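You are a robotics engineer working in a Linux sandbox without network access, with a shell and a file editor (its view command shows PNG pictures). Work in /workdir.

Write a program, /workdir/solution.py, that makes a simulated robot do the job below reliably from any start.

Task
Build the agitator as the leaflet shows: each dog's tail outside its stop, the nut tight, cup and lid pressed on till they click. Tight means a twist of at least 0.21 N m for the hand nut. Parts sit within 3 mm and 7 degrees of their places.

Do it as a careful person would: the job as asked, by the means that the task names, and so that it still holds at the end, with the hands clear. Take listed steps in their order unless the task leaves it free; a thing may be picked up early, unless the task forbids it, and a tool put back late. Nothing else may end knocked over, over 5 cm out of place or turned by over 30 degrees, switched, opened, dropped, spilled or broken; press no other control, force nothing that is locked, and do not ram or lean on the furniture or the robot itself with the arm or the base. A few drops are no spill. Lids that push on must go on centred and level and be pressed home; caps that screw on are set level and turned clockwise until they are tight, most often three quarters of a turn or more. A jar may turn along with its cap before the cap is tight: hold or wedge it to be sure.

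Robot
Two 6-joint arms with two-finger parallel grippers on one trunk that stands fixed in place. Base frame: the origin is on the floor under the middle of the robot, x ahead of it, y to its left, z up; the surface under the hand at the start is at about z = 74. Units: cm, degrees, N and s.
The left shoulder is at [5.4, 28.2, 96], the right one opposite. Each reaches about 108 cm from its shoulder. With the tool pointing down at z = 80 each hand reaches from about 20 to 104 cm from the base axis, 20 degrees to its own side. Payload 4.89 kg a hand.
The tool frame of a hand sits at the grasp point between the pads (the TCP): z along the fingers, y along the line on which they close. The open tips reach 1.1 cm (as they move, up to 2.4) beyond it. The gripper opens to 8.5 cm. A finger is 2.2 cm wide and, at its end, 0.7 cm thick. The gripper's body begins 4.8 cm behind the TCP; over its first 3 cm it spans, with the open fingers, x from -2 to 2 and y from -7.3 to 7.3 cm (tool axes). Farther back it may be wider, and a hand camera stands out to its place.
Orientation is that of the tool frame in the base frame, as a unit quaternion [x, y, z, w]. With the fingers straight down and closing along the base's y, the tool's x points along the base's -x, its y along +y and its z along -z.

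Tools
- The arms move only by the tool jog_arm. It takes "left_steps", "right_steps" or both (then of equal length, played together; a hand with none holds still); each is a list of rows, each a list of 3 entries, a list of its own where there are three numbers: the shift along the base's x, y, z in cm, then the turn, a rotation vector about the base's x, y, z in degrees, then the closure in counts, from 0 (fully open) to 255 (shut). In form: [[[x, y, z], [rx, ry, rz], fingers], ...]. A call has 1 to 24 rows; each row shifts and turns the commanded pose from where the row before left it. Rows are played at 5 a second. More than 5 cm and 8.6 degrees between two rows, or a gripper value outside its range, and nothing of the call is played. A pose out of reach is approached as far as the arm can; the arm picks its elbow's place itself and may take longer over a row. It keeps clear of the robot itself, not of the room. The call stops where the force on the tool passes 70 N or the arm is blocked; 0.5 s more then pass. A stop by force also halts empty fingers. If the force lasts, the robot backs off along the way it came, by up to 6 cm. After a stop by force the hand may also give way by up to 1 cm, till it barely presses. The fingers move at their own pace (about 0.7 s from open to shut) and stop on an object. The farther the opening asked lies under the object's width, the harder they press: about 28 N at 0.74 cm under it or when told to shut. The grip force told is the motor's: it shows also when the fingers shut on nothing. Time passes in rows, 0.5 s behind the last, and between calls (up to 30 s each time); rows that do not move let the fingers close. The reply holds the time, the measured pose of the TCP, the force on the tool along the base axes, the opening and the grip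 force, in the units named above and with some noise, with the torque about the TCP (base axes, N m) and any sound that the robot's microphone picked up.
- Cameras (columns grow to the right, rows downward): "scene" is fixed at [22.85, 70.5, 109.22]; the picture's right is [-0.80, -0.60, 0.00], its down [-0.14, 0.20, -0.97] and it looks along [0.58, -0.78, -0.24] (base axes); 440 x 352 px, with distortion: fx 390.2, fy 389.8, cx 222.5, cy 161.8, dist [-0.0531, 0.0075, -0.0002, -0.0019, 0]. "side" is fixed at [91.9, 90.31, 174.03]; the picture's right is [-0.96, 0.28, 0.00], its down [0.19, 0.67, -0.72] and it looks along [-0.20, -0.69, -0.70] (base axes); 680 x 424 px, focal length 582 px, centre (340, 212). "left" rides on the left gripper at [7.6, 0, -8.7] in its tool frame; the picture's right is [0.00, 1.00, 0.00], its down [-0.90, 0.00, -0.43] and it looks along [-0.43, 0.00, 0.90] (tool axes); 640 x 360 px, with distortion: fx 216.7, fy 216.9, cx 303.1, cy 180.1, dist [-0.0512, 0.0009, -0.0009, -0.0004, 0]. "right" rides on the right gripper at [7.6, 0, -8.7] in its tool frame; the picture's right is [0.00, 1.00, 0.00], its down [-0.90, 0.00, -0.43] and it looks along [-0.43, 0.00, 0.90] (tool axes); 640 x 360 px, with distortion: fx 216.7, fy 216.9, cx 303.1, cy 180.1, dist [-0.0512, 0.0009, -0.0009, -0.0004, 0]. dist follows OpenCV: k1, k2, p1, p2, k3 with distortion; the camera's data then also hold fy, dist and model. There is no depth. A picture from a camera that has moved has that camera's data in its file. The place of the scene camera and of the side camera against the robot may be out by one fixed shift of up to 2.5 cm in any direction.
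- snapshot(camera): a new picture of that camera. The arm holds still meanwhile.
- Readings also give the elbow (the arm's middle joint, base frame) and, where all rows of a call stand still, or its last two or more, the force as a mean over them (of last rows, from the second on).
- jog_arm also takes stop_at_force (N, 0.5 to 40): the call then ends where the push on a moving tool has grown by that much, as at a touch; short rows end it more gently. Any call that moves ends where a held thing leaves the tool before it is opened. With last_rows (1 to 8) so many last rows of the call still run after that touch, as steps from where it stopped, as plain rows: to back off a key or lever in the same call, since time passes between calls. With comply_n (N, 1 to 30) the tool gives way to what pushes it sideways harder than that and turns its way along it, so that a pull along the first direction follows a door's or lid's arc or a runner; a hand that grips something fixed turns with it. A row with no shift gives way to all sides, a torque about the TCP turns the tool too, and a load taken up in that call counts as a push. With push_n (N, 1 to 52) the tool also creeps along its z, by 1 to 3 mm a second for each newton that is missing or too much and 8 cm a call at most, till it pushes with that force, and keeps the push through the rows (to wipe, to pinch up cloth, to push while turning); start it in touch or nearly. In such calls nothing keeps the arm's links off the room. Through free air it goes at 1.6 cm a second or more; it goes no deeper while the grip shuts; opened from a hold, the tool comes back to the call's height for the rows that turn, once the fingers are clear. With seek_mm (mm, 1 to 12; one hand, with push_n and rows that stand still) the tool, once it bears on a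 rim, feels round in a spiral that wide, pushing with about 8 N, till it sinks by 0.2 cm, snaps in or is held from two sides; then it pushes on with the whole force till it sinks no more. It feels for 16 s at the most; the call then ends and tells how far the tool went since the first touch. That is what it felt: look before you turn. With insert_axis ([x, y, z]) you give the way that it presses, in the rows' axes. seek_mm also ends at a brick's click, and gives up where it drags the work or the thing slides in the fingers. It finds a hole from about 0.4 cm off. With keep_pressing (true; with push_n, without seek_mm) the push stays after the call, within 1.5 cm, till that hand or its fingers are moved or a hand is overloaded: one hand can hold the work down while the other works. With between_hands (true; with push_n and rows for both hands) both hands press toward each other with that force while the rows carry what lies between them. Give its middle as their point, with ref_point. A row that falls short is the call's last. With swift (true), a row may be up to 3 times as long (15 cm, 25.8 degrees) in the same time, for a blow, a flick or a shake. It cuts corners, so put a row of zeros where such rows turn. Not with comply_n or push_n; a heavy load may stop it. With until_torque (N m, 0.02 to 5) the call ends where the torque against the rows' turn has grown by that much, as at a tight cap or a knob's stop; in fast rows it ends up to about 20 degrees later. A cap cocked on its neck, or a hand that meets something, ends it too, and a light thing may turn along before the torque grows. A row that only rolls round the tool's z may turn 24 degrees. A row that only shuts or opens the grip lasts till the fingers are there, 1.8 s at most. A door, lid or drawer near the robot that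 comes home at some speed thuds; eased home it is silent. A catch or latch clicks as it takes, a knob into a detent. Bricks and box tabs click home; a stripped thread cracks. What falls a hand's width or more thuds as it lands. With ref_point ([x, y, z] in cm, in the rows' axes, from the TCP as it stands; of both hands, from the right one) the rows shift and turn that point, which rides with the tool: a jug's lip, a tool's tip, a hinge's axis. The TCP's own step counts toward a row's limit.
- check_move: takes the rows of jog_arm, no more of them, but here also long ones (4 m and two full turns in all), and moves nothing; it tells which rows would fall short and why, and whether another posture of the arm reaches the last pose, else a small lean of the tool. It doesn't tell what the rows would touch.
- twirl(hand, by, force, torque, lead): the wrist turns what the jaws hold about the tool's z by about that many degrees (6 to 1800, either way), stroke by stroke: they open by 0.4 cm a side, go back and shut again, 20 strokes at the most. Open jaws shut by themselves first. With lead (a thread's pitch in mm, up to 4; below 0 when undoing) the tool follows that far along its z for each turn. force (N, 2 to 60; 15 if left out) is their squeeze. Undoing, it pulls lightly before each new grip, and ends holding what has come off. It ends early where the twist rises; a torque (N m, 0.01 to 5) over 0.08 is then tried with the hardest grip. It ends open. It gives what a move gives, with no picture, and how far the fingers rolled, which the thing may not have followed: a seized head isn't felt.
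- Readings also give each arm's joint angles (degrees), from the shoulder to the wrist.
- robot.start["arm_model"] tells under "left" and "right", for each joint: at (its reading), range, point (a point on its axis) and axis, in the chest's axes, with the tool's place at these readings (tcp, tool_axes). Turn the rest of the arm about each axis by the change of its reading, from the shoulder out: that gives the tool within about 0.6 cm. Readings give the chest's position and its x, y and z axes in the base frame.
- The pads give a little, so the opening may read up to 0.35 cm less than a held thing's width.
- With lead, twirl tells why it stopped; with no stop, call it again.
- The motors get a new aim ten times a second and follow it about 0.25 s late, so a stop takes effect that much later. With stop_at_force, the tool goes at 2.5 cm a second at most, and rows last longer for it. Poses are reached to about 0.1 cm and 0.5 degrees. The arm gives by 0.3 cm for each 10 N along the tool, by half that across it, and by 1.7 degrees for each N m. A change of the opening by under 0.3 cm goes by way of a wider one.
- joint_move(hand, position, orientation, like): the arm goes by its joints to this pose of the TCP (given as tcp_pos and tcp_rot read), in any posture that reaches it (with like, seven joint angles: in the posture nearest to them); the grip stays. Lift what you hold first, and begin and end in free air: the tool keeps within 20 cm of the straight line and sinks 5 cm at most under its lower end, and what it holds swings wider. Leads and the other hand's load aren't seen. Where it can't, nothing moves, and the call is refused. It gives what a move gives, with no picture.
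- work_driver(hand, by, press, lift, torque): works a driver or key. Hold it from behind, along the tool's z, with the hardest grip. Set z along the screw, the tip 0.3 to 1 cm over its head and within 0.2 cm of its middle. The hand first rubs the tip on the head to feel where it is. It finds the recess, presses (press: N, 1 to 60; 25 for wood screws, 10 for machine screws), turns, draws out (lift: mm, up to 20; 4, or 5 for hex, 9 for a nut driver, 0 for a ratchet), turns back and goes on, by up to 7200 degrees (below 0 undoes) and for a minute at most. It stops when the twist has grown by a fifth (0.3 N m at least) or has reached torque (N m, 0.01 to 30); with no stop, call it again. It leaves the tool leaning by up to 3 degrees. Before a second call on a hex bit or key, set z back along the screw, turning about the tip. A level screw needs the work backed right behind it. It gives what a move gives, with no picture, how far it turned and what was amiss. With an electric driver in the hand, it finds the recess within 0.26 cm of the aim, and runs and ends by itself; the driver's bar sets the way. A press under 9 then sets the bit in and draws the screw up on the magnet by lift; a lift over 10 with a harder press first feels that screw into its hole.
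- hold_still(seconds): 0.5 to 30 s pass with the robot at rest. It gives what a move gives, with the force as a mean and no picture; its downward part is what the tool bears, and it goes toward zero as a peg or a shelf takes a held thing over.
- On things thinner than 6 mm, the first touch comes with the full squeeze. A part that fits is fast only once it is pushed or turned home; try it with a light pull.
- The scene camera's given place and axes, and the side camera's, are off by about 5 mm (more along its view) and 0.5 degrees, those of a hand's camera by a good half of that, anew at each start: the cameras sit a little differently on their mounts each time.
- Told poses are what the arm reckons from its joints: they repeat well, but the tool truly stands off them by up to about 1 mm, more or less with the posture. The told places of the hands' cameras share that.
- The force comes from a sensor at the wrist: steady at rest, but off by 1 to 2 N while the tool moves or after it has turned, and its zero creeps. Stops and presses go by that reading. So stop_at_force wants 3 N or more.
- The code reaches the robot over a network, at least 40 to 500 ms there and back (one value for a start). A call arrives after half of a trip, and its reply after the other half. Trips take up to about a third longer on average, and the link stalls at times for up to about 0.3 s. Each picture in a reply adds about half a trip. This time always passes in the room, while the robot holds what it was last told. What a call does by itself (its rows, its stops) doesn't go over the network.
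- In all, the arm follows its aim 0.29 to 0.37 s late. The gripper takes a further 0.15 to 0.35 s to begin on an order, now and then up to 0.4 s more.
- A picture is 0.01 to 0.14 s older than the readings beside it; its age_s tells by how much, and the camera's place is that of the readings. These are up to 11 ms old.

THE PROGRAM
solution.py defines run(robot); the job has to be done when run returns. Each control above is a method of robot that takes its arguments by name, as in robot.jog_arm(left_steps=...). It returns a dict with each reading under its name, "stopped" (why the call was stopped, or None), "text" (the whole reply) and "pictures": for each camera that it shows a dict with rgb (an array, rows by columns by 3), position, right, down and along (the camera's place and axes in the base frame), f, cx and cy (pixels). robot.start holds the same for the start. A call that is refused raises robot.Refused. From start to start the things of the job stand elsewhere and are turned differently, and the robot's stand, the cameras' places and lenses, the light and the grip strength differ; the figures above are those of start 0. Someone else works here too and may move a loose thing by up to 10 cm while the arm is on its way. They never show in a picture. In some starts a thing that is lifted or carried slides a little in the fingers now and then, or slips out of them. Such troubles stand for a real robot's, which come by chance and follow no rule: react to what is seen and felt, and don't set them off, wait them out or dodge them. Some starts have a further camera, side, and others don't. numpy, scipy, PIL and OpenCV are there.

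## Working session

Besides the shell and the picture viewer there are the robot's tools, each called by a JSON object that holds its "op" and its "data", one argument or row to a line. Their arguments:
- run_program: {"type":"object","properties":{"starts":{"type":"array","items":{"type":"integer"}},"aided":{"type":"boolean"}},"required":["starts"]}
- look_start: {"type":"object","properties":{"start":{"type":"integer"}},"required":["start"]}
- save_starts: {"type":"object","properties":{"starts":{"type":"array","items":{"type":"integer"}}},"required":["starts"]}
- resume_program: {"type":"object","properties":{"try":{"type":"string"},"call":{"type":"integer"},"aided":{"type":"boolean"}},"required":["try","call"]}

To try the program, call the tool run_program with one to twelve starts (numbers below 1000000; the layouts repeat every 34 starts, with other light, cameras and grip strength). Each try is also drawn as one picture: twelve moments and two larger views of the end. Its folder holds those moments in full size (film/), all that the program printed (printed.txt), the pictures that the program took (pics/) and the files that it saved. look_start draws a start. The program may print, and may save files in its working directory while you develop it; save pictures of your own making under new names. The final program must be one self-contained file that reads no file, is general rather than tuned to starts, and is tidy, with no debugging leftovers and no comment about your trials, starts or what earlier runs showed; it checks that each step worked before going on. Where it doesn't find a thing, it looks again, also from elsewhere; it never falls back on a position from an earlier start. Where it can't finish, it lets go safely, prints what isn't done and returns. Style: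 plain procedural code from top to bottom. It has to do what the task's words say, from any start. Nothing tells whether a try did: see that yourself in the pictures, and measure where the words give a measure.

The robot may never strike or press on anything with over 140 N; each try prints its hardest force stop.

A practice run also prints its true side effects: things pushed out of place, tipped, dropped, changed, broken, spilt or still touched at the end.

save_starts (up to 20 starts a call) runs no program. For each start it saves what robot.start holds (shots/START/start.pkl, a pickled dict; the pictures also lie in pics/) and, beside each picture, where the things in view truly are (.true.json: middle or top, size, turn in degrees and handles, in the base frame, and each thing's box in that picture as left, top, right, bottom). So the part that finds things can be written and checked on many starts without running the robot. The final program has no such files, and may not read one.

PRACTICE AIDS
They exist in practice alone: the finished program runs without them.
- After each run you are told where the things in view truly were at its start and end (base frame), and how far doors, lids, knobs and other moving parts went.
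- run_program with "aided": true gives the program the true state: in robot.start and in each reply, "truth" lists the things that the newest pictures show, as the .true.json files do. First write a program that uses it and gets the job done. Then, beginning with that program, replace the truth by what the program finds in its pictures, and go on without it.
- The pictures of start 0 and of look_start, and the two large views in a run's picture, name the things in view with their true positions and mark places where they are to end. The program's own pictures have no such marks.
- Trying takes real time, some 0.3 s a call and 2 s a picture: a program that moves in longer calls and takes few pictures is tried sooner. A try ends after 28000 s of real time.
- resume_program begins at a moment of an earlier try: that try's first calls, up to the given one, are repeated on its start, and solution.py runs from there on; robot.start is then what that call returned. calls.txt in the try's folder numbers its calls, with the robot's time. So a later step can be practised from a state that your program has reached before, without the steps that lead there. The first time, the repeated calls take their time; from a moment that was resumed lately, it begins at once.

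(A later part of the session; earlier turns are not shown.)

```bash
cd /workdir; cat src/e_find.py
```

```text
# ---------------------------------------------------------------- finding the things

# the round edges (radius, height) that give each kind away, in the order in which they are sought
RIMS = dict(base=[(11.18, 0.45)], cup=[(4.6, 8.45)], auger=[(4.38, 9.65), (1.73, 8.5)], lid=[(4.745, 0.88)],
            disc=[(3.69, 1.0), (1.25, 2.15)], cam=[(3.79, 0.4), (0.85, 1.4)], ring=[(2.88, 0.85), (1.81, 0.85)],
            rest=[(1.47, 0.75), (1.0, 0.75)], nut=[(1.39, 1.5), (1.39, 0.4)], dog=[(0.6, 1.8)])
# where the hands look from, about the base: ahead, aside, heading, lean
LOOKOUTS = ((-4, 14, 0, 0), (-8, 8, -10, 30), (-8, 22, -70, 20), (-6, 32, 20, -15), (-6, 22, 80, 15), (-12, 20, 140, 0))
CAMERA_PLAY = (0.4, 0.4, 0.4, 0.5, 0.5, 0.5)
CELL, PAD_GIVE = 0.25, 0.07
NEARBY = level_grid(0.6, 0.06)


def level_map(centre, forward, ahead, aside):
    """The points of a level map; its columns run forward, its rows to the left."""
    x, y = np.meshgrid(np.arange(-ahead, ahead, CELL), np.arange(-aside, aside, CELL))
    return (centre + np.dstack([x, y, 0 * x]) @ turn_z(forward).T).astype(np.float32)


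def from_above(view, points):
    pixels = project(view, points)
    return sample(view["image"], pixels), sample(view["free"], pixels)


def rim_map(views, points, kind, blur):
    """How well the views show the round edges of a kind at each place."""
    score = 0
    for radius, height in RIMS[kind]:
        grain, seen = 0, 0
        for view in views:
            image, free = from_above(view, points + height * UP)
            power, direction = slopes(image)
            grain = grain + direction * (free / (power + 8 * view["noise"] ** 2))[..., None]
            seen = seen + free
        count = int((radius + 3 * blur) / CELL) + 1
        x, y = np.mgrid[-count:count + 1, -count:count + 1][::-1] * CELL
        band = np.exp(-0.5 * ((np.hypot(x, y) - radius) / blur) ** 2)
        band, angle = band / band.sum(), 2 * np.arctan2(y, x)
        match = sum(cv2.filter2D(grain[..., k], -1, band * wave(angle)) for k, wave in enumerate((np.cos, np.sin)))
        score = score + match / (cv2.filter2D(seen, -1, band) + 1.5)
    return score / len(RIMS[kind])


def colour_map(views, points):
    """The mean colour at each place, as a multiple of the board's."""
    board = level_map(state["middle"], state["forward"], 15, 40)[::4, ::4]
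    total, seen = np.full(points.shape, 0.1), 0.1
    for view in views:
        plain, shown = from_above(view, board)
        if shown.sum() > 200:
            image, free = from_above(view, points)
            total += image / (np.median(plain[shown > 0.9], axis=0) + 2) * free[..., None]
            seen = seen + free[..., None]
    return (total / seen).astype(np.float32)


def peaks(score, points, count):
    best = (score == cv2.dilate(score, np.ones((7, 7)))) & (score > 0)
    return points[best][np.argsort(-score[best])[:count]]


def free_places(points, radius):
    """Where a part of this radius would not stand in a thing that is known."""
    free = np.ones(points.shape[:2], bool)
    for thing in standing():
        x, y, _ = np.moveaxis((points - thing["pos"]) @ thing["rot"], 2, 0)
        if thing["kind"] == "leaflet":
            free &= (x < 0.5 - radius) | (abs(y) > 20.5 + radius)
        else:
            free &= np.hypot(x, y) > (0.6 if thing["kind"] == "dog" else radius_of(thing["kind"])) + radius - 0.4
    return free


def merit(views, group):
    """The share of a group's edges that the views show, all in all."""
    shares, counts = np.array([agreement(view, group) for view in views]).T
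    return float(shares @ counts / (counts.sum() + 20))


def settle_on(views, group, slack, reaches=(3, 2, 1.5)):
    """Turns and shifts a group on the board until it suits the nearest views; returns its merit."""
    views = sorted(views, key=lambda view: np.linalg.norm(view["pos"] - group[0]["pos"]))[:8]
    period = dict(base=90, cam=90, dog=360).get(group[0]["kind"])
    if period:
        options, shifts = [], level_grid(slack, 0.15)
        for yaw in np.arange(-12, 12) * period / 24:
            score = scan(views, moved(group, np.array([0, 0, 0, 0, 0, yaw])), shifts)
            options.append((score.max(), *shifts[score.argmax(), :5], yaw))
        displace(group, np.array(max(options)[1:]))
    fit(views, [group], (0.5, 0.5, 0, 0, 0, 5), reaches)
    return merit(views, group)


def find_base(views, points):
    """Moves the base, with what is built on it, to where the views show it; returns whether they do."""
    best, group = 0.25, assembly()
    for spot in peaks(rim_map(views, points, "base", 0.5), points, 3):
        trial = moved(group, np.array([*(spot - group[0]["pos"])[:2], 0, 0, 0, 0]))
        score = settle_on(views, trial, 0.3, (7, 5, 3, 2))
        if score > best:
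            best = score
            for thing, found in zip(group, trial):
                thing.update(found)
    return best > 0.25


def find_strip(values, points, low, high, rim):
    """The place and yaw at which a box of the map stands out most over a wider box; and by how much."""
    cells, options = np.dstack(np.mgrid[-100:101, -100:101][::-1] * CELL), []
    for yaw in range(-16, 17):
        spots = cells @ turn_z(yaw)[:2, :2]
        strip = ((spots > low) & (spots < high)).all(2)
        border = ((spots > np.add(low, rim[:2])) & (spots < np.add(high, rim[2:]))).all(2) & ~strip
        contrast = cv2.filter2D(values, -1, strip / strip.sum() - border / border.sum())
        options.append((contrast.max(), state["forward"] + yaw, tuple(points.reshape(-1, 3)[contrast.argmax()])))
    return max(options)


def find_leaflet(views, points):
    """The leaflet's foot shows as a long bright strip."""
    bright = np.where(free_places(points, 1.0), np.minimum(colour_map(views, points)[..., 0], 2.0), 1.0)
    _, yaw, spot = find_strip(bright, points, (0, -21), (3, 21), (-3, -3, 0, 3))
    leaflet = new_thing("leaflet", spot, yaw)
    fit(views, [[leaflet]], (1, 1, 0, 0, 0, 2), (8, 5, 3, 2))
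    return leaflet


def find_wall(views):
    """A wall stands where the green bench ends on the right."""
    points = level_map(state["middle"] + turn_z(state["forward"]) @ [0, -60, -1], state["forward"], 35, 25)
    colour = colour_map(views, points)
    green = np.clip(2 * colour[..., 1] / (colour[..., 0] + colour[..., 2]) - 1, 0, 0.25)
    contrast, yaw, spot = find_strip(green, points, (-16, 0), (16, 3), (0, -3, 0, 0))
    if contrast > 0.08:
        note_wall(spot, yaw)


def find_parts(views, points):
    """Finds the parts that lie on the board, the large ones first; their colours sort out the small ones."""
    colour = cv2.GaussianBlur(colour_map(views, points + 1.2 * UP), (0, 0), 1.5)
    orange = (colour[..., 0] - colour[..., 2]) / (colour[..., 0] + colour[..., 2])
    hints = dict(dog=orange - 0.15, rest=cv2.blur(orange, (11, 11)) > 0.04, nut=colour[..., 0] < 0.8)
    for kind in list(RIMS)[1:]:
        wanted = 4 if kind == "dog" else 1
        if len(standing(kind)) == wanted:
            continue
        score = hints.get(kind, 1) * free_places(points, RIMS[kind][0][0])
        if kind != "dog":
            score = score * rim_map(views, points, kind, 0.15)
        found = [new_thing(kind, spot) for spot in peaks(score, points, wanted + 3)]
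        merits = [settle_on(views, [part], 0.75 if kind == "dog" else 0.15) for part in found]
        for k in np.argsort(merits)[::-1]:
            if merits[k] > (0.55 if kind == "rest" else 0.33) and len(standing(kind)) < wanted \
                    and all(flat_distance(found[k]["pos"], other["pos"]) > 1.1 for other in standing(kind)):
                state["things"].append(found[k])


def look_round(variation):
    """Pictures of the whole board, from other places for each variation."""
    views = []
    for own, side in zip(HANDS, (1, -1)):
        hand = own if own in state["hands"] else state["hands"][0]
        for k, (ahead, aside, heading, lean) in enumerate(LOOKOUTS):
            position = state["middle"] + turn_z(state["forward"]) @ [ahead, side * aside, 0]
            position += min(variation, 2) * 3.0 * turn_z(137.5 * (variation + k))[:, 0]
            position[2] = free_height() + 3.5
            rotation = tool_rotation(outward(hand, position) + side * heading, lean)
            for _ in range(40):
                if spare_reach(hand, position, rotation) < 3:
                    position -= turn_z(outward(hand, position))[:, 0]
                elif not has_room(hand, position, rotation):
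                    position += 0.05 * (state["middle"] - position) * [1, 1, 0]
            travel(hand, position, rotation)
            views.append(look(hand))
    return views


def calibrate(views, groups, lift=0.0):
    """Finds how each hand's camera sits on its mount, from things seen from several sides."""
    for reaches in ((7, 5, 3), (3, 2, 1.5)):
        for hand in state["hands"]:
            fit([view for view in views if view["hand"] == hand], groups, (0.4, 0.4, lift, 0, 0, 2), reaches, CAMERA_PLAY)


def locate_base():
    """Finds the base roughly: from where the hands are, or else by looking out from higher up."""
    views = [look(hand) for hand in HANDS]
    centre = np.mean([tool_pose(hand)[0] for hand in HANDS], axis=0)
    centre[2], forward = state["board"], bearing(centre)
    base = new_thing("base", centre, forward)
    state["things"] = [base]
    points = level_map(centre + 15 * turn_z(forward)[:, 0], forward, 50, 80)
    for swing in (0, -25, 25, None):
        if find_base(views, points):
            state.update(middle=base["pos"].copy(), forward=bearing(base["pos"]))
            state["hands"] = [hand for hand in HANDS if can_serve(hand)]
            note_wall(base["pos"] - 54 * turn_z(state["forward"])[:, 1], state["forward"])
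            if not state["hands"]:
                raise Trouble("the base is out of reach")
            return
        if swing is not None:
            views = []
            for hand in HANDS:
                position = state["arms"][hand]["root"] + 52 * turn_z(forward + swing)[:, 0]
                position[2] = state["board"] + 38
                move_freely(hand, [(position, tool_rotation(forward + swing, 10))])
                views.append(look(hand))
    raise Trouble("the base is not to be seen")


def can_serve(hand):
    return spare_reach(hand, state["middle"] + 28 * UP, tool_rotation(outward(hand, state["middle"]), 40)) > 1


def go_over(spot, distance, things):
    """Brings a camera as steeply over a spot as it gets, at a distance; returns its hand."""
    options = []
    for hand, swing, lean in itertools.product(state["hands"], range(-135, 136, 15), range(-30, 41, 10)):
        rotation = tool_rotation(outward(hand, spot) + swing, lean)
        position = spot - rotation @ [7.6 - 0.2 * distance, 0, distance - 8.7]
        cost = pose_cost(hand, (position, rotation), max(0.0, free_height() + 3 - position[2]), opening(hand), things, 2.0)
        if cost is not None:
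            options.append((cost + abs(lean + 10) + 10 * (hand != state["busy"]), hand, position, rotation))
    if not options:
        raise Trouble("no camera gets over the spot")
    _, hand, position, rotation = min(options, key=lambda option: option[0])
    travel(hand, position, rotation)
    return hand


def look_into():
    """A picture of the assembly from above."""
    return check_base(go_over(the("base")["pos"] + (free_height() - state["board"] - 4) * UP, 15, standing()))


def check_base(hand):
    """Looks whether the base still stands where it stood, and follows it if it has shifted a little."""
    view, group = look(hand), assembly()
    displace(group, np.array([0, 0, state["board"] - group[0]["pos"][2], 0, 0, 0]))
    if follow(view, group, NEARBY, (0.5, 0.5, 0.1, 0, 0, 0))[0] < 0.25:
        raise Trouble("the base is not where it was")
    return view


def touch(height, radius):
    """Lowers shut fingers onto a round top over the base's middle; returns the hand and how high that top is."""
    hand, lean = upright_hand(the("base")["pos"] + max(height + 6, free_height() - state["board"] + 3) * UP, 0)
    rotation = tool_rotation(outward(hand, the("base")["pos"]), lean)
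    offset = (height + min(radius, 1.1) * np.sin(np.radians(lean))) * UP - fingertip(0) * rotation[:, 2]
    ask_opening(hand, -1)
    travel(hand, the("base")["pos"] + offset + 3.5 * UP, rotation)
    check_base(hand)
    position = np.array([*the("base")["pos"][:2], state["board"]]) + offset
    settle(hand, position + 1.5 * UP, rotation, 0.1, 2)
    if not shift(hand, -3.0 * UP, 0.1, stop_at_force=4):
        raise Trouble("the fingers touched nothing over the base")
    return hand, height + tool_pose(hand)[0][2] - position[2]


def survey(variation):
    """Looks over the board and finds the base and all that is not built on it yet."""
    state["things"] = assembly()
    views = look_round(variation)
    if not find_base(views, level_map(state["middle"], state["forward"], 35, 65)):
        raise Trouble("the base is not to be seen")
    base = the("base")
    if not state["measured"]:
        calibrate(views, [[base]], 1.0)
        state["board"] = state["middle"][2] = base["pos"][2]
        find_wall(views)
        seen_at = base["pos"].copy(), base["rot"].copy()
        hand, height = touch(STUD_TOP, 0.3)
        shift(hand, 3.0 * UP)
        state["board"] += height - STUD_TOP + PAD_GIVE
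        base["pos"], base["rot"] = seen_at
        base["pos"][2] = state["middle"][2] = state["board"]
        calibrate(views, [[base]])
    points = level_map(state["middle"], state["forward"], 35, 65)
    state["things"].append(find_leaflet(views, points))
    find_parts(views, points)
    if not state["measured"]:
        calibrate(views, [[thing] for thing in standing() if thing["kind"] != "leaflet"])
        state["measured"] = True
    return views
```

```bash
cd /workdir; cat src/f_steps.py src/g_run.py
```

```text
# ---------------------------------------------------------------- taking and placing a part

ON_BOARD = (0.5, 0.5, 0.02, 0, 0, 5)


def grasp_of(plan):
    part, way = plan["part"], plan["way"]
    heading = plan["pick"] if way[0] is None else yaw_of(part["rot"]) + way[0]
    return grasp_pose(part["kind"], way, plan["lean"], part["pos"], heading)


def grip(plan):
    """Comes down the last bit, shuts the fingers on the part and notes how it is held."""
    part, hand, way = plan["part"], plan["hand"], plan["way"]
    position, rotation = grasp_of(plan)
    settle(hand, position + 2.2 * UP, rotation, 0.07, 2)
    shift(hand, (position[2] - tool_pose(hand)[0][2]) * UP, 0.3, stop_at_force=6)
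    if tool_pose(hand)[0][2] > position[2] + 0.3:
        shift(hand, 3 * UP)
        raise Trouble(f"the fingers met something over the {part['kind']}")
    set_opening(hand, -1)
    if abs(opening(hand) - way[3]) > 0.3:
        raise Trouble(f"the fingers did not get the {part['kind']}")
    now, axes = tool_pose(hand)
    part["pos"] = part["pos"] + ((now - position) @ axes[:, 1]) * axes[:, 1]
    part.update(grip=(now + (fingertip(way[3]) - 0.4) * axes[:, 2] - part["pos"]) @ part["rot"],
                width=way[3], home=(part["pos"].copy(), yaw_of(axes @ FLIP)))
    note_held(hand, part)
    state["gripped"] = state["held"][2:]


def pick(plan):
    """Looks at the part twice on the way down, grips it and lifts it a little."""
    part, hand = plan["part"], plan["hand"]
    ask_opening(hand, plan["way"][3] + GRIPS[part["kind"]]["gap"])
    position, rotation = grasp_of(plan)
    travel(hand, position + 6 * UP, rotation)
    views = [look(hand)]
    if follow(views[0], [part], NEARBY, ON_BOARD)[0] < 0.3:
        raise Trouble(f"the {part['kind']} is not where it was")
    position, rotation = grasp_of(plan)
    move_freely(hand, [(position + 2.2 * UP, rotation)])
    views.append(look(hand))
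    fit(views, [[part]], (0.5, 0.5, 0.1, 0, 0, 5), (2, 1.5))
    if agreement(views[1], [part])[0] < 0.25:
        raise Trouble(f"the {part['kind']} is not where it was")
    grip(plan)
    shift(hand, 1.0 * UP, 0.5)
    watch_held(look(hand))


def watch_held(view):
    """Finds how the part lies in the fingers: near to how it was gripped, unless it has clearly slid."""
    hand, part = state["held"][:2]
    position, axes = tool_pose(hand)
    part["pos"], part["rot"] = position + axes @ state["gripped"][0], axes @ state["gripped"][1]
    small, level = radius_of(part["kind"]) < 2, turn_z(yaw_of(axes @ FLIP))
    slides = np.random.default_rng(0).normal(size=(6000, 6)) * np.linspace(0.3, 1.5, 6000)[:, None]
    slides *= (0.15, 0.04, 0, 1, 3, 10) if small else (0.25, 0.03, 0.45, 1, 4, 3)
    _, slid = follow(view, [part], np.hstack([slides[:, :3] @ level.T, slides[:, 3:] @ level.T]),
                     (0.1, 0.1, 0.03, 1, 1, 3) if small else (0.1, 0.1, 0.1, 1.5, 1.5, 3), 4, 0.05)
    note_held(hand, part)
    if slid:
        state["gripped"] = state["held"][2:]


def pose_for(spot, yaw):
    """The tool's pose that stands the held part upright at a spot."""
    _, _, offset, rotation = state["held"]
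    axes = turn_z(yaw) @ rotation.T
    return spot - axes @ offset, axes


def carry(spot, heading):
    """Takes the held part upright to a spot, low over the board and rising only where it has to."""
    hand, part = state["held"][:2]
    start, radius, middle = part["pos"], radius_of(part["kind"]), the("base")["pos"]
    now, axes = tool_pose(hand)
    swing = unwrapped(hand, spot, heading) - unwrapped(hand, now, yaw_of(axes @ FLIP))
    keep_out = radius_of("base") + radius + 0.5
    poses, height = [], start[2]
    for share in np.linspace(0, 1, int(max(flat_distance(start, spot) / 2.8, abs(swing) / 7.5)) + 2):
        place = start + share * (spot - start)
        if flat_distance(place, middle) < keep_out < min(flat_distance(start, middle), flat_distance(spot, middle)):
            place = middle + (place - middle) * keep_out / flat_distance(place, middle)
        elif flat_distance(place, middle) < keep_out:
            height = max(height, free_height())
        for place[2] in np.arange(height, height + 40, 0.5):
            pose = pose_for(place, yaw_of(part["rot"]) + share * swing)
            load = [*place + radius * UP, radius]
            if clearance(np.vstack([placed_balls(hand, *pose, part["width"]), load]), standing()) > 0.9:
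                break
        height = place[2]
        if poses and pose[0][2] > poses[-1][0][2] + 0.1:
            poses.append((np.array([*poses[-1][0][:2], pose[0][2]]), poses[-1][1]))
        poses.append(pose)
    move_freely(hand, poses + [pose_for(spot, yaw_of(part["rot"]) + swing)])


def let_go(hand):
    state["held"] = None
    set_opening(hand, opening(hand) + LET_GO)


def set_down(spot, heading):
    hand, part = state["held"][:2]
    carry(spot + 2 * UP, heading)
    shift(hand, -2.5 * UP, 0.15, stop_at_force=4)
    let_go(hand)
    part.update(pos=np.array([*part["pos"][:2], spot[2]]), rot=turn_z(yaw_of(part["rot"])), place="table")


def aim(part, pin, height, aside=(0, 0, 0)):
    spot, yaw = target_of(part["kind"], pin, height)
    now = yaw_of(part["rot"])
    return pose_for(spot + aside, now if yaw is None else now + wrap(yaw - now, 360 if part["kind"] == "dog" else 90))


def check_both(hand, part):
    view = check_base(hand)
    if part["kind"] == "dog":
        fit([view], [[the("cam")]], (0.05, 0.05, 0.03, 0, 0, 2), (2, 1.5, 1.5))
    watch_held(view)


def height_of(part):
    return part["pos"][2] - the("base")["pos"][2]


def lower(hand, part, height, stride, force):
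    return shift(hand, (height - height_of(part)) * UP, stride, stop_at_force=force)


def bring(plan):
    """Carries the held part over its seat."""
    part, hand, pin, kind = plan["part"], plan["hand"], plan["target"], plan["part"]["kind"]
    carry(target_of(kind, pin, max(ENTRY[kind], STUD_TOP) + 1.5)[0], plan["put"])
    check_both(hand, part)
    move_freely(hand, [aim(part, pin, height_of(part))], 1.0)
    if lower(hand, part, ENTRY[kind] + 0.5, 0.5, 6):
        raise Trouble(f"the {kind} met something on its way down")


def insert(plan):
    """Lowers the held part into its seat; where it stands on the edge, it tries again a little aside."""
    part, hand, pin, kind = plan["part"], plan["hand"], plan["target"], plan["part"]["kind"]
    depth = min(0.6, ENTRY[kind] - RELEASE[kind] - 0.1)
    for attempt in range(14):
        if attempt % 3 == 0:
            check_both(hand, part)
        aside = 0.05 * np.sqrt(max(0, attempt - 1)) * turn_z(137.5 * attempt)[:, 0]
        settle(hand, *aim(part, pin, ENTRY[kind] + 0.4, aside), 0.04 if kind == "dog" else 0.06)
        if not lower(hand, part, ENTRY[kind] - depth, 0.1, 4) or height_of(part) < ENTRY[kind] - 0.6 * depth:
            break
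        shift(hand, (ENTRY[kind] + 0.4 - height_of(part)) * UP)
    else:
        raise Trouble(f"the {kind} does not go on")
    check_base(hand)
    for _ in range(3):
        if height_of(part) > RELEASE[kind] + 0.7:
            lower(hand, part, RELEASE[kind] + 0.5, 0.4, 4)
    lower(hand, part, RELEASE[kind] - 0.5, 0.1, 4)


def put_in_seat(part, pin):
    """Notes a part as lying in its seat; the nut lies higher until it is screwed down."""
    kind = part["kind"]
    spot, yaw = target_of(kind, pin, RELEASE[kind] if kind == "nut" else SEAT[kind])
    part.update(pos=spot, rot=turn_z(yaw or 0.0), place="built")


def is_seated(views, part):
    """Whether the views show a part where it has been noted; a dog may be turned on its pin."""
    trial = dict(part)
    if part["kind"] == "dog":
        swings = np.outer(np.arange(-24, 25, 2), [0, 0, 0, 0, 0, 1.0])
        displace([trial], swings[scan(views, [trial], swings).argmax()])
    fit(views, [[trial]], (0.15, 0.15, 0.1, 0, 0, 5))
    return merit(views, [trial]) > 0.3 and np.linalg.norm(trial["pos"] - part["pos"]) < 0.3 \
        and (part["kind"] != "cam" or abs(wrap(yaw_of(trial["rot"]) - yaw_of(part["rot"]))) < 6)


def mount(kind):
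    """Takes one part of a kind from the board to its seat."""
    parts, seats = [part for part in standing(kind) if part["place"] == "table"], free_seats(kind)
    if not parts:
        raise Trouble(f"no {kind} is to be seen on the board")
    plan = plan_mounting(parts, seats)
    relay = plan_relay(plan["part"] if plan else parts[0], seats) if not plan or plan["cost"] > 50 else None
    if relay and (not plan or relay["cost"] < plan["cost"]):
        pick(relay)
        set_down(relay["spot"], relay["put"])
        plan = plan_mounting(parts, seats)
    if not plan:
        raise Trouble(f"the {kind} is out of reach")
    part, hand = plan["part"], plan["hand"]
    pick(plan)
    bring(plan)
    insert(plan)
    let_go(hand)
    shift(hand, 5 * UP)
    view = check_base(hand)
    put_in_seat(part, plan["target"])
    if not is_seated([view], part) and not is_seated([look_into()], part):
        part["place"] = "table"
        raise Trouble(f"the {kind} does not show in its seat")


def crooked_dog():
    """Looks at the dogs from above; returns how far the worst one is turned from its place, the dog and its pin."""
    view, cam, errors = look_into(), the("cam"), []
    fit([view], [[cam]], (0.05, 0.05, 0.03, 0, 0, 2), (2, 1.5, 1.5))
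    for pin in range(4):
        spot, yaw = target_of("dog", pin, SEAT["dog"])
        dog = min(standing("dog"), key=lambda dog: flat_distance(dog["pos"], spot))
        put_in_seat(dog, pin)
        follow(view, [dog], np.outer(np.arange(-24, 25, 2), [0, 0, 0, 0, 0, 1.0]), (0.08, 0.08, 0.03, 0, 0, 8))
        errors.append((abs(wrap(yaw_of(dog["rot"]) - yaw)), pin, dog))
    return max(errors)


def straighten_dogs():
    """Turns each dog on its pin until its tail lies where it belongs, outside its stop."""
    for _ in range(6):
        error, pin, dog = crooked_dog()
        if error < 4.5:
            return
        options = [(found[0] + abs(lean), hand, way, lean)
                   for hand, way, lean in itertools.product(state["hands"], GRIPS["dog"]["ways"], LEANS)
                   for found in [best_heading(hand, "dog", way, lean, dog["pos"], [yaw_of(dog["rot"])], False, standing(but=dog))]
                   if found]
        if not options:
            break
        _, hand, way, lean = min(options)
        plan = dict(part=dog, hand=hand, way=way, lean=lean)
        ask_opening(hand, way[3] + LET_GO + 0.1)
        position, rotation = grasp_of(plan)
        travel(hand, position + 3 * UP, rotation)
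        check_base(hand)
        grip(plan)
        move_freely(hand, [aim(dog, pin, height_of(dog))])
        let_go(hand)
        put_in_seat(dog, pin)
        shift(hand, 5 * UP)
    raise Trouble("a dog stays crooked")


# ---------------------------------------------------------------- tightening and pressing

SWING, NUT_GRIP, NUT_HEIGHT = 50, GRIPS["nut"]["ways"][0], 1.5


def stroke(hand, lean, angle, pace, limit):
    """Turns the nut clockwise once, pressing the base onto the board; returns the twist that it took (N m)."""
    spot = target_of("nut", 0, SEAT["nut"] + 0.1)[0]
    position, rotation = grasp_pose("nut", NUT_GRIP, lean, spot, outward(hand, spot) + angle / 2)
    move_freely(hand, [(position + 0.3 * UP, rotation)])
    settle(hand, position, rotation, 0.08, 2)
    set_opening(hand, -1)
    if abs(opening(hand) - NUT_GRIP[3]) > 0.3:
        raise Trouble("the fingers did not get the nut")
    stopped = play(hand, [(np.zeros(3), -pace * UP)] * int(angle / pace), push_n=6, until_torque=limit,
                   ref_point=(spot + 0.8 * UP - position).tolist())
    loaded = state["reading"][hand + "_ft_torque"][2]
    set_opening(hand, NUT_GRIP[3] + 0.8)
    return limit if stopped else loaded - state["reading"][hand + "_ft_torque"][2]


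def tighten():
    """Runs the nut down in long strokes and tightens it in short, slow ones."""
    spot = target_of("nut", 0, SEAT["nut"])[0]
    hand, lean = upright_hand(spot + 6 * UP, SWING)
    ask_opening(hand, NUT_GRIP[3] + 1.4)
    position, rotation = grasp_pose("nut", NUT_GRIP, lean, spot, outward(hand, spot) + SWING)
    travel(hand, position + 4 * UP, rotation)
    check_base(hand)
    position += (the("base")["pos"] - spot) * [1, 1, 0]
    settle(hand, position + 3 * UP, rotation, 0.08, 2)
    if shift(hand, -2.7 * UP, 0.3, stop_at_force=5):
        raise Trouble("the fingers met something over the nut")
    twist, tight = 0.0, 0
    for _ in range(60):
        if twist < 0.12 and not tight:
            twist = stroke(hand, lean, 2 * SWING, 7.2, 0.25)
        else:
            twist = stroke(hand, lean, 30, 2, 0.4)
            tight += twist > 0.23
        if tight == 3:
            break
    shift(hand, 5 * UP)
    the("nut")["pos"][2] = the("base")["pos"][2] + SEAT["nut"]
    if tight < 3:
        raise Trouble("the nut does not get tight")
    hand, height = touch(SEAT["nut"] + NUT_HEIGHT, 1.3)
    shift(hand, 3 * UP)
    if height > SEAT["nut"] + NUT_HEIGHT + 0.3:
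        raise Trouble("the nut is stiff but not down")


def press_home(kind, height):
    """Presses on the middle of the cup or the lid, a little harder each time, until it clicks."""
    if "snap" in state["heard"]:
        return
    hand, _ = touch(SEAT[kind] + height, 1.3)
    for _ in range(12):
        if "snap" not in state["heard"]:
            shift(hand, -0.3 * UP)
    shift(hand, 6 * UP, 1.0)
    if "snap" not in state["heard"]:
        raise Trouble(f"the {kind} does not click")


# ---------------------------------------------------------------- the job

STEPS = [("ring", 1), ("auger", 1), ("cam", 1), ("dog", 1), ("dog", 2), ("dog", 3), ("dog", 4),
         ("disc", 1), ("nut", 1), ("cup", 1), ("lid", 1)]


def count_built(kind):
    return sum(thing["kind"] == kind for thing in assembly())


def free_hand():
    """Stands a held part back where it was taken, or else just loosens the fingers."""
    hand = state["busy"]
    if state["held"]:
        part = state["held"][1]
        if not shift(hand, max(0.1, free_height() - part["pos"][2]) * UP, 0.4, stop_at_force=4):
            set_down(*part["home"])
            return
    if hand:
        let_go(hand)


def look_again(kind, variation):
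    """Surveys the board anew; a part that is not on it any more may lie in its seat."""
    views, wanted = survey(variation), 4 if kind == "dog" else 1
    if len(standing(kind)) < wanted:
        views = views if kind in ("ring", "auger") else [look_into()]
        for pin in free_seats(kind):
            part = new_thing(kind, state["middle"])
            put_in_seat(part, pin)
            if len(standing(kind)) < wanted and is_seated(views, part):
                state["things"].append(part)


def do_step(kind, count):
    state["heard"] = ""
    for attempt in range(7):
        try:
            if not state["hands"]:
                locate_base()
                for hand in HANDS:
                    park(hand)
            if attempt or not state["measured"]:
                free_hand()
                look_again(kind, attempt)
            if count_built(kind) < count:
                mount(kind)
            if (kind, count) == ("dog", 4):
                straighten_dogs()
            if kind == "nut":
                tighten()
            if kind in ("cup", "lid"):
                press_home(kind, 5.4 if kind == "cup" else 2.3)
            return True
        except Trouble as trouble:
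            print(f"{kind}: {trouble}")
    return False


def run(robot):
    state.update(robot=robot, reading=robot.start, heard="", held=None, busy=None, hands=[], things=[], balls={},
                 measured=False, board=75.0, closure={hand: 0 for hand in HANDS},
                 camera_error={hand: np.zeros(6) for hand in HANDS},
                 arms={hand: read_arm(robot.start, hand) for hand in HANDS})
    left = list(itertools.dropwhile(lambda step: do_step(*step), STEPS))
    for finish in (free_hand, lambda: state["busy"] and park(state["busy"])):
        try:
            finish()
        except Trouble as trouble:
            print(f"clearing the hands: {trouble}")
    print("Not done: " + ", ".join(kind for kind, _ in left) if left else "The agitator is built.")
```

```bash
cd /workdir; cat dev/dbg.py dev/build.py dev/r.py dev/ed.py dev/sm.py dev/lg.sh; cat dev/x1.py; ls dev; ls runs | tail -30
```

```text
# ================= practice hooks (never part of the final program)
import pickle, time, base64, zlib
LOG=open('log.txt','w'); D=dict(n=0,pic=0,truth=None,t0=time.time(),ims=[])
def log(*a):
    t=state.get('reading',{}).get('time_s',0)
    LOG.write(f"[{D['n']:3d} {t:6.1f}] "+' '.join(str(np.round(x,2).tolist()) if isinstance(x,(np.ndarray,float,np.floating)) else str(x) for x in a)+'\n'); LOG.flush()
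def say(*a):
    log(*a); print(D['n'],*[np.round(x,2).tolist() if isinstance(x,(np.ndarray,float,np.floating)) else x for x in a])
class Proxy:
    def __init__(s,r): s.r=r; s.start=r.start; s.Refused=r.Refused
    def __getattr__(s,name):
        def f(**k):
            r=getattr(s.r,name)(**k); D['n']+=1; D['sound']=D.get('sound',[])+([r['heard']] if r.get('heard') else [])
            if r.get('truth'): D['truth']=r['truth']
            h=k.get('hand') or ('left' if 'left_steps' in k else 'right' if 'right_steps' in k else None)
            if h and h+'_tcp_pos' in r:
                rows=k.get(h+'_steps'); opts={a:b for a,b in k.items() if not a.endswith('steps')}
                d=np.sum([x[0] for x in rows],0) if rows else ''; a=np.sum([x[1] for x in rows],0) if rows else ''
                extra={a:b for a,b in r.items() if not a.startswith(('left','right','chest','time_s','stopped','text','pictures','truth'))}
                state['reading']=r
                log('  ',name,h[0],len(rows or []),d,np.round(a,1) if rows else '',rows[-1][2] if rows else '',opts or '','->',r[h+'_tcp_pos'],'F',r[h+'_wrist_force'],'T',r[h+'_ft_torque'],'w',r[h+'_gripper_width'],r[h+'_gripper_force'],('STOP '+r['stopped']) if r['stopped'] else '',extra or '')
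                if name!='jog_arm' or 'seek_mm' in k: log(r['text'])
            return r
        return f
def true_pose(t):
    c=[from_truth(x) for x in D['truth'] or [] if NAMES.get(x['name'])==t['kind']]
    if not c: return None
    return min(c,key=lambda x:np.linalg.norm(x['pos']-t['pos']))
def vs_truth(t):
    x=true_pose(t)
    return '' if x is None else f" err {np.round(t['pos']-x['pos'],2).tolist()} {wrap(yaw_of(t['rot'])-yaw_of(x['rot']),360 if t['kind']=='dog' else 90):.1f} tilt {x['tilt']}"
_look=look
def look(hand):
    v=_look(hand); v['truth']=D['truth']; D['pic']+=1; v['id']=f"{D['pic']:03d}"
    keep={k:state[k] for k in('things','camera_error','board','held','gripped','middle','forward','hands') if k in state}
    pickle.dump(dict(pic=v['lens'],hand=hand,tool=v['tool'],width=v['width'],state=keep,truth=D['truth'],call=D['n']),open(f"v{v['id']}.pkl",'wb'))
    log('look',v['id'],hand,'noise',v['noise'],'mount',(v['pos']-v['tool'][0])@v['tool'][1])
    return v
def report(views,groups,before):
    for g,(p,r) in zip(groups,before):
        t=g[0]; log('fit',views[-1].get('id'),t['kind'],t['place'],'by',t['pos']-p,np.round(turn_vector(t['rot']@r.T),1),'at',t['pos'],np.round(turn_vector(t['rot']@turn_z(-yaw_of(t['rot'])))[:2],1),round(yaw_of(t['rot']),1),'agree',np.array(agreement(views[-1],g)),vs_truth(t))
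    v=views[-1]; v.setdefault('groups',[]); v['groups']+=[g for g in groups if not any(g[0] is x[0] for x in v['groups'])]
    if 'id' in v: cv2.imwrite(f"o{v['id']}.jpg",draw_view(v,v['groups'],sc=2,text=v['id']),[1,90])
_fit=fit; _follow=follow
def fit(views,groups,freedom,*a,**k):
    before=[(g[0]['pos'].copy(),g[0]['rot'].copy()) for g in groups]; _fit(views,groups,freedom,*a,**k)
    if not D.get('quiet'): report(views,groups,before)
def follow(view,group,*a,**k):
    before=[(group[0]['pos'].copy(),group[0]['rot'].copy())]; q=D.get('quiet'); D['quiet']=1; r=_follow(view,group,*a,**k); D['quiet']=q
    if not q: report([view],[group],before)
    return r
def checkpoint(tag):
    keep={k:v for k,v in state.items() if k not in('robot','balls','views')}
    pickle.dump(dict(state=keep,call=D['n'],step=D.get('step')),open(f'ck_{tag}.pkl','wb')); log('CHECKPOINT',tag)
def restore(robot,blob):
    c=pickle.loads(zlib.decompress(base64.b64decode(blob))); state.update(c['state']); D['n']=c['call']; D['step']=c.get('step')
    state.update(robot=Proxy(robot),balls={})
    state['reading']=robot.start if 'left_tcp_pos' in robot.start else state['reading']; D['truth']=robot.start.get('truth')
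    for i,t in enumerate(state['things']): t.setdefault('name',100+i)

def wrapf(name,before=None,after=None):
    f=globals()[name]
    def g(*a,**k):
        if before: before(*a,**k)
        r=f(*a,**k)
        if after: after(r,*a,**k)
        return r
    globals()[name]=g
def quiet(name):
    f=globals()[name]
    def g(*a,**k):
        q=D.get('quiet'); D['quiet']=1
        try: return f(*a,**k)
        finally: D['quiet']=q
    globals()[name]=g
for n in ('find_base','calibrate','find_leaflet','find_parts'): quiet(n)
def brief(p): return f"{p['hand'][0]}{p['lean']}{'p' if p['way'][2] and p['way'][3]>2 else ''}/{p['cost']:.0f}{'R' if 'spot' in p else ''}"
D['line']=[]
def note(x): D['line'].append(x); log('NOTE',x)
def flush():
    if D['line']: _print(' '.join(D['line'])); D['line']=[]
_print=print
def print(*a):
    log('PRINT',*a); D['line'].append('['+' '.join(a).replace('the ','').replace(' out of fingers','')+']')
wrapf('do_step',lambda kind,count:(D.update(step=STEPS.index((kind,count))),checkpoint(kind+str(count)),note(f"| {D['n']}:{kind}")))
wrapf('pick',lambda p:(log('PLAN',{a:b for a,b in p.items() if a!='part'}),note(brief(p))),lambda r,p:D.update(grip=state['reading'][p['hand']+'_gripper_force'],low=0))
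wrapf('lower',lambda h,p,z,*a:D.update(low=D.get('low',0)+(0<ENTRY[p['kind']]-z<.61 and z>RELEASE[p['kind']])))
wrapf('insert',None,lambda r,p:note(f"x{D['low']} {height_of(p['part'])-RELEASE[p['part']['kind']]:+.2f}"))
_merit=merit
def merit(views,group):
    D['merit']=_merit(views,group); return D['merit']
wrapf('is_seated',None,lambda r,views,part:(log('SEATED',r,part['kind'],'merit',D['merit'],vs_truth(part)),note(f"m{D['merit']:.2f}{'' if r else '!'}")))
wrapf('crooked_dog',None,lambda r:note(f"crook{r[0]:.1f}"))
def rel(p):
    part=p['part']; e=part['pos']-target_of(part['kind'],p['target'],0)[0]; h=yaw_of(tool_pose(p['hand'])[1]@FLIP)
    log('REL',part['kind'],brief(p),p['way'][0],'tries',D['low'],'hand frame',(e@turn_z(h))[:2],'part frame',(e@part['rot'])[:2])
wrapf('insert',None,lambda r,p:rel(p))
def odd(r,v):
    T={}
    for x in r:
        for t in x.get('truth') or []:
            if NAMES.get(t['name']) not in (None,'leaflet','base') and (t['tilt']>4 or not 74.85<t['foot_top_z'][0]<75.05) and t['foot_top_z'][0]<84: T[NAMES[t['name']],tuple(t['centre'])]=t['tilt']
    if T: note('ODD'+str(T).replace(' ',''))
wrapf('survey',None,odd)
wrapf('stroke',None,lambda r,h,lean,angle,*a:(log('STROKE',h,lean,angle,r),D.setdefault('tw',[]).append((angle,r))))
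wrapf('tighten',None,lambda r:note(f"grip {D.get('grip')} strokes {len(D['tw'])} "+','.join(f'{t:.2f}' for a,t in D['tw'] if a<50)))
wrapf('touch',None,lambda r,h,rad:note(f't{r[1]-h:+.2f}'))
wrapf('survey',lambda v:note(f"S{v}@{D['n']}"),lambda r,v:[log('FOUND',t['kind'],t['place'],t['pos'],round(yaw_of(t['rot']),1),'merit',merit(r,[t])) for t in state['things']]+[log('board',state['board'],'cam',*state['camera_error'].values(),'wall',*state['wall'])])
_run=run
def run(robot):
    D['truth']=robot.start.get('truth')
    try:
        if 'BLOB' in globals():
            restore(robot,BLOB); resumed()
        else: _run(Proxy(robot))
    finally:
        note(f"| end {D['n']} {state['reading']['time_s']:.0f}s {D.get('sound')}"); flush()
# build.py [main.py [checkpoint.pkl]] : without arguments the clean program
import sys,glob,base64,zlib,pickle
s=''.join(open(f).read() for f in sorted(glob.glob('/workdir/src/*.py')))
if len(sys.argv)>1:
    s+='\n\n'+open('/workdir/dev/draw.py').read()+open('/workdir/dev/dbg.py').read()
    if len(sys.argv)>2:
        b=open(sys.argv[2],'rb').read(); s+=f'\nBLOB={base64.b64encode(zlib.compress(b))!r}\n'; print('resume at call',pickle.loads(b)['call'])
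    s+=open(sys.argv[1]).read()
open('/workdir/solution.py','w').write(s); compile(s,'solution.py','exec'); print(len(s.splitlines()),'lines')

def resumed():
    left=list(itertools.dropwhile(lambda step: do_step(*step), STEPS[D['step']:D['step']+int(globals().get('COUNT',99))]))
    free_hand(); park(state['busy']); print('left',left)
A,B,C,P,E,F,G=[f'/workdir/src/{x}' for x in('a_model.py','b_vision.py','c_arm.py','d_plan.py','e_find.py','f_steps.py','g_run.py')]
def sub(f,a,b,n=1):
    s=open(f).read(); assert a in s,(f,a); open(f,'w').write(s.replace(a,b,n))
def setdef(f,name,text):
    import re
    s=open(f).read(); m=re.search(r'^def %s\(.*?(?=^\S|\Z)'%name,s[s.index('def %s('%name):].replace('def %s('%name,'def %s('%name,1),re.S|re.M)
    i=s.index('def %s('%name); j=i+4
    m=re.search(r'^\S',s[j:][s[j:].index('\n'):],re.M)
    end=len(s) if not m else j+s[j:].index('\n')+m.start()
    tail='\n\n\n' if m else '\n'
    open(f,'w').write(s[:i]+(text.strip('\n')+tail if text else '')+s[end:])
import sys,glob,re
for d in sys.argv[1:]:
    for f in sorted(glob.glob(f'/workdir/runs/{d}*/log.txt')):
        L=open(f).read().splitlines(); out=[]
        for l in L:
            if '] NOTE ' in l: out.append(l.split('] NOTE ')[1])
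            if '] PRINT ' in l and '] PRINT |' not in l: out.append('['+l.split('] PRINT ')[1].replace('the ','').replace(' out of fingers','')+']')
        print('==',f.split('/')[-2],' '.join(out))
#!/bin/bash
awk -F'[][]' -v a=$2 -v b=$3 '{n=$2+0} n>=a && n<=b' /workdir/runs/$1/log.txt | grep -v "\] look \|CHECKPOINT" | sed 's/; the commanded pose is now the measured one//; s/(the readings are from after the stop)//; s/\[0.0, 0.0, 0.0\]/0/g; s/{.stop_at_force.: \([0-9]*\)}/sf\1/; s/jog_arm //; s/stopped in row/row/; s/, /,/g' | cut -c1-${4:-210}
def run(robot):
    restore(robot,BLOB)
    _o=state['robot'].r.jog_arm
    kind='dog'
    parts, seats = [part for part in standing(kind) if part["place"] == "table"], free_seats(kind)
    plan = plan_mounting(parts, seats)
    relay = plan_relay(plan["part"] if plan else parts[0], seats)
    position, rotation = grasp_of(relay); hand=relay['hand']
    rows=[]
    global play
    def play(hand,steps,**o):
        rows.extend([[np.round(a,4).tolist(),np.round(b,4).tolist(),183] for a,b in steps])
    travel(hand,position+6*UP,rotation)
    p,r=tool_pose(hand); _print(state['reading']['right_joint angles'])
    for a,b,_ in rows:
        p=p+a; r=turn(b)@r; s=posture(hand,p,r); _print(p.round(1),round(yaw_of(r@FLIP)),round(tilt_of(r@FLIP)),round(s[0],1),round(s[1]))
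    _print(robot.check_move(right_steps=rows[:24])['text'])
    r=robot.jog_arm(right_steps=rows[:24]); _print(r['text']); _print({k:v for k,v in r.items() if k not in('text','truth','pictures') and 'left' not in k})
build.py
cal.py
dbg.py
dl.pkl
dr.pkl
dr2.pkl
draw.py
ed.py
held.py
ins.py
lg.sh
m1.py
m2.py
m3.py
m4.py
met.py
off.py
r.py
r1.py
rlib.py
short.py
sm.py
sv.py
t1.py
t10.py
t11.py
t12.py
t13.py
t14.py
t15.py
t16.py
t17.py
t18.py
t18b.py
t19.py
t2.py
t3.py
t4.py
t5.py
t6.py
t7.py
t8.py
t9.py
vl.py
walls.pkl
x1.py
xlib.py
018_start14
018_start18
018_start19
018_start22
018_start24
018_start27
018_start32
018_start5
018_start9
019_start1
019_start14
019_start18
019_start19
019_start24
019_start32
019_start5
019_start8
020_start1
020_start10
020_start11
020_start12
020_start14
020_start18
020_start2
020_start3
020_start32
020_start5
020_start6
020_start9
021_start1
```

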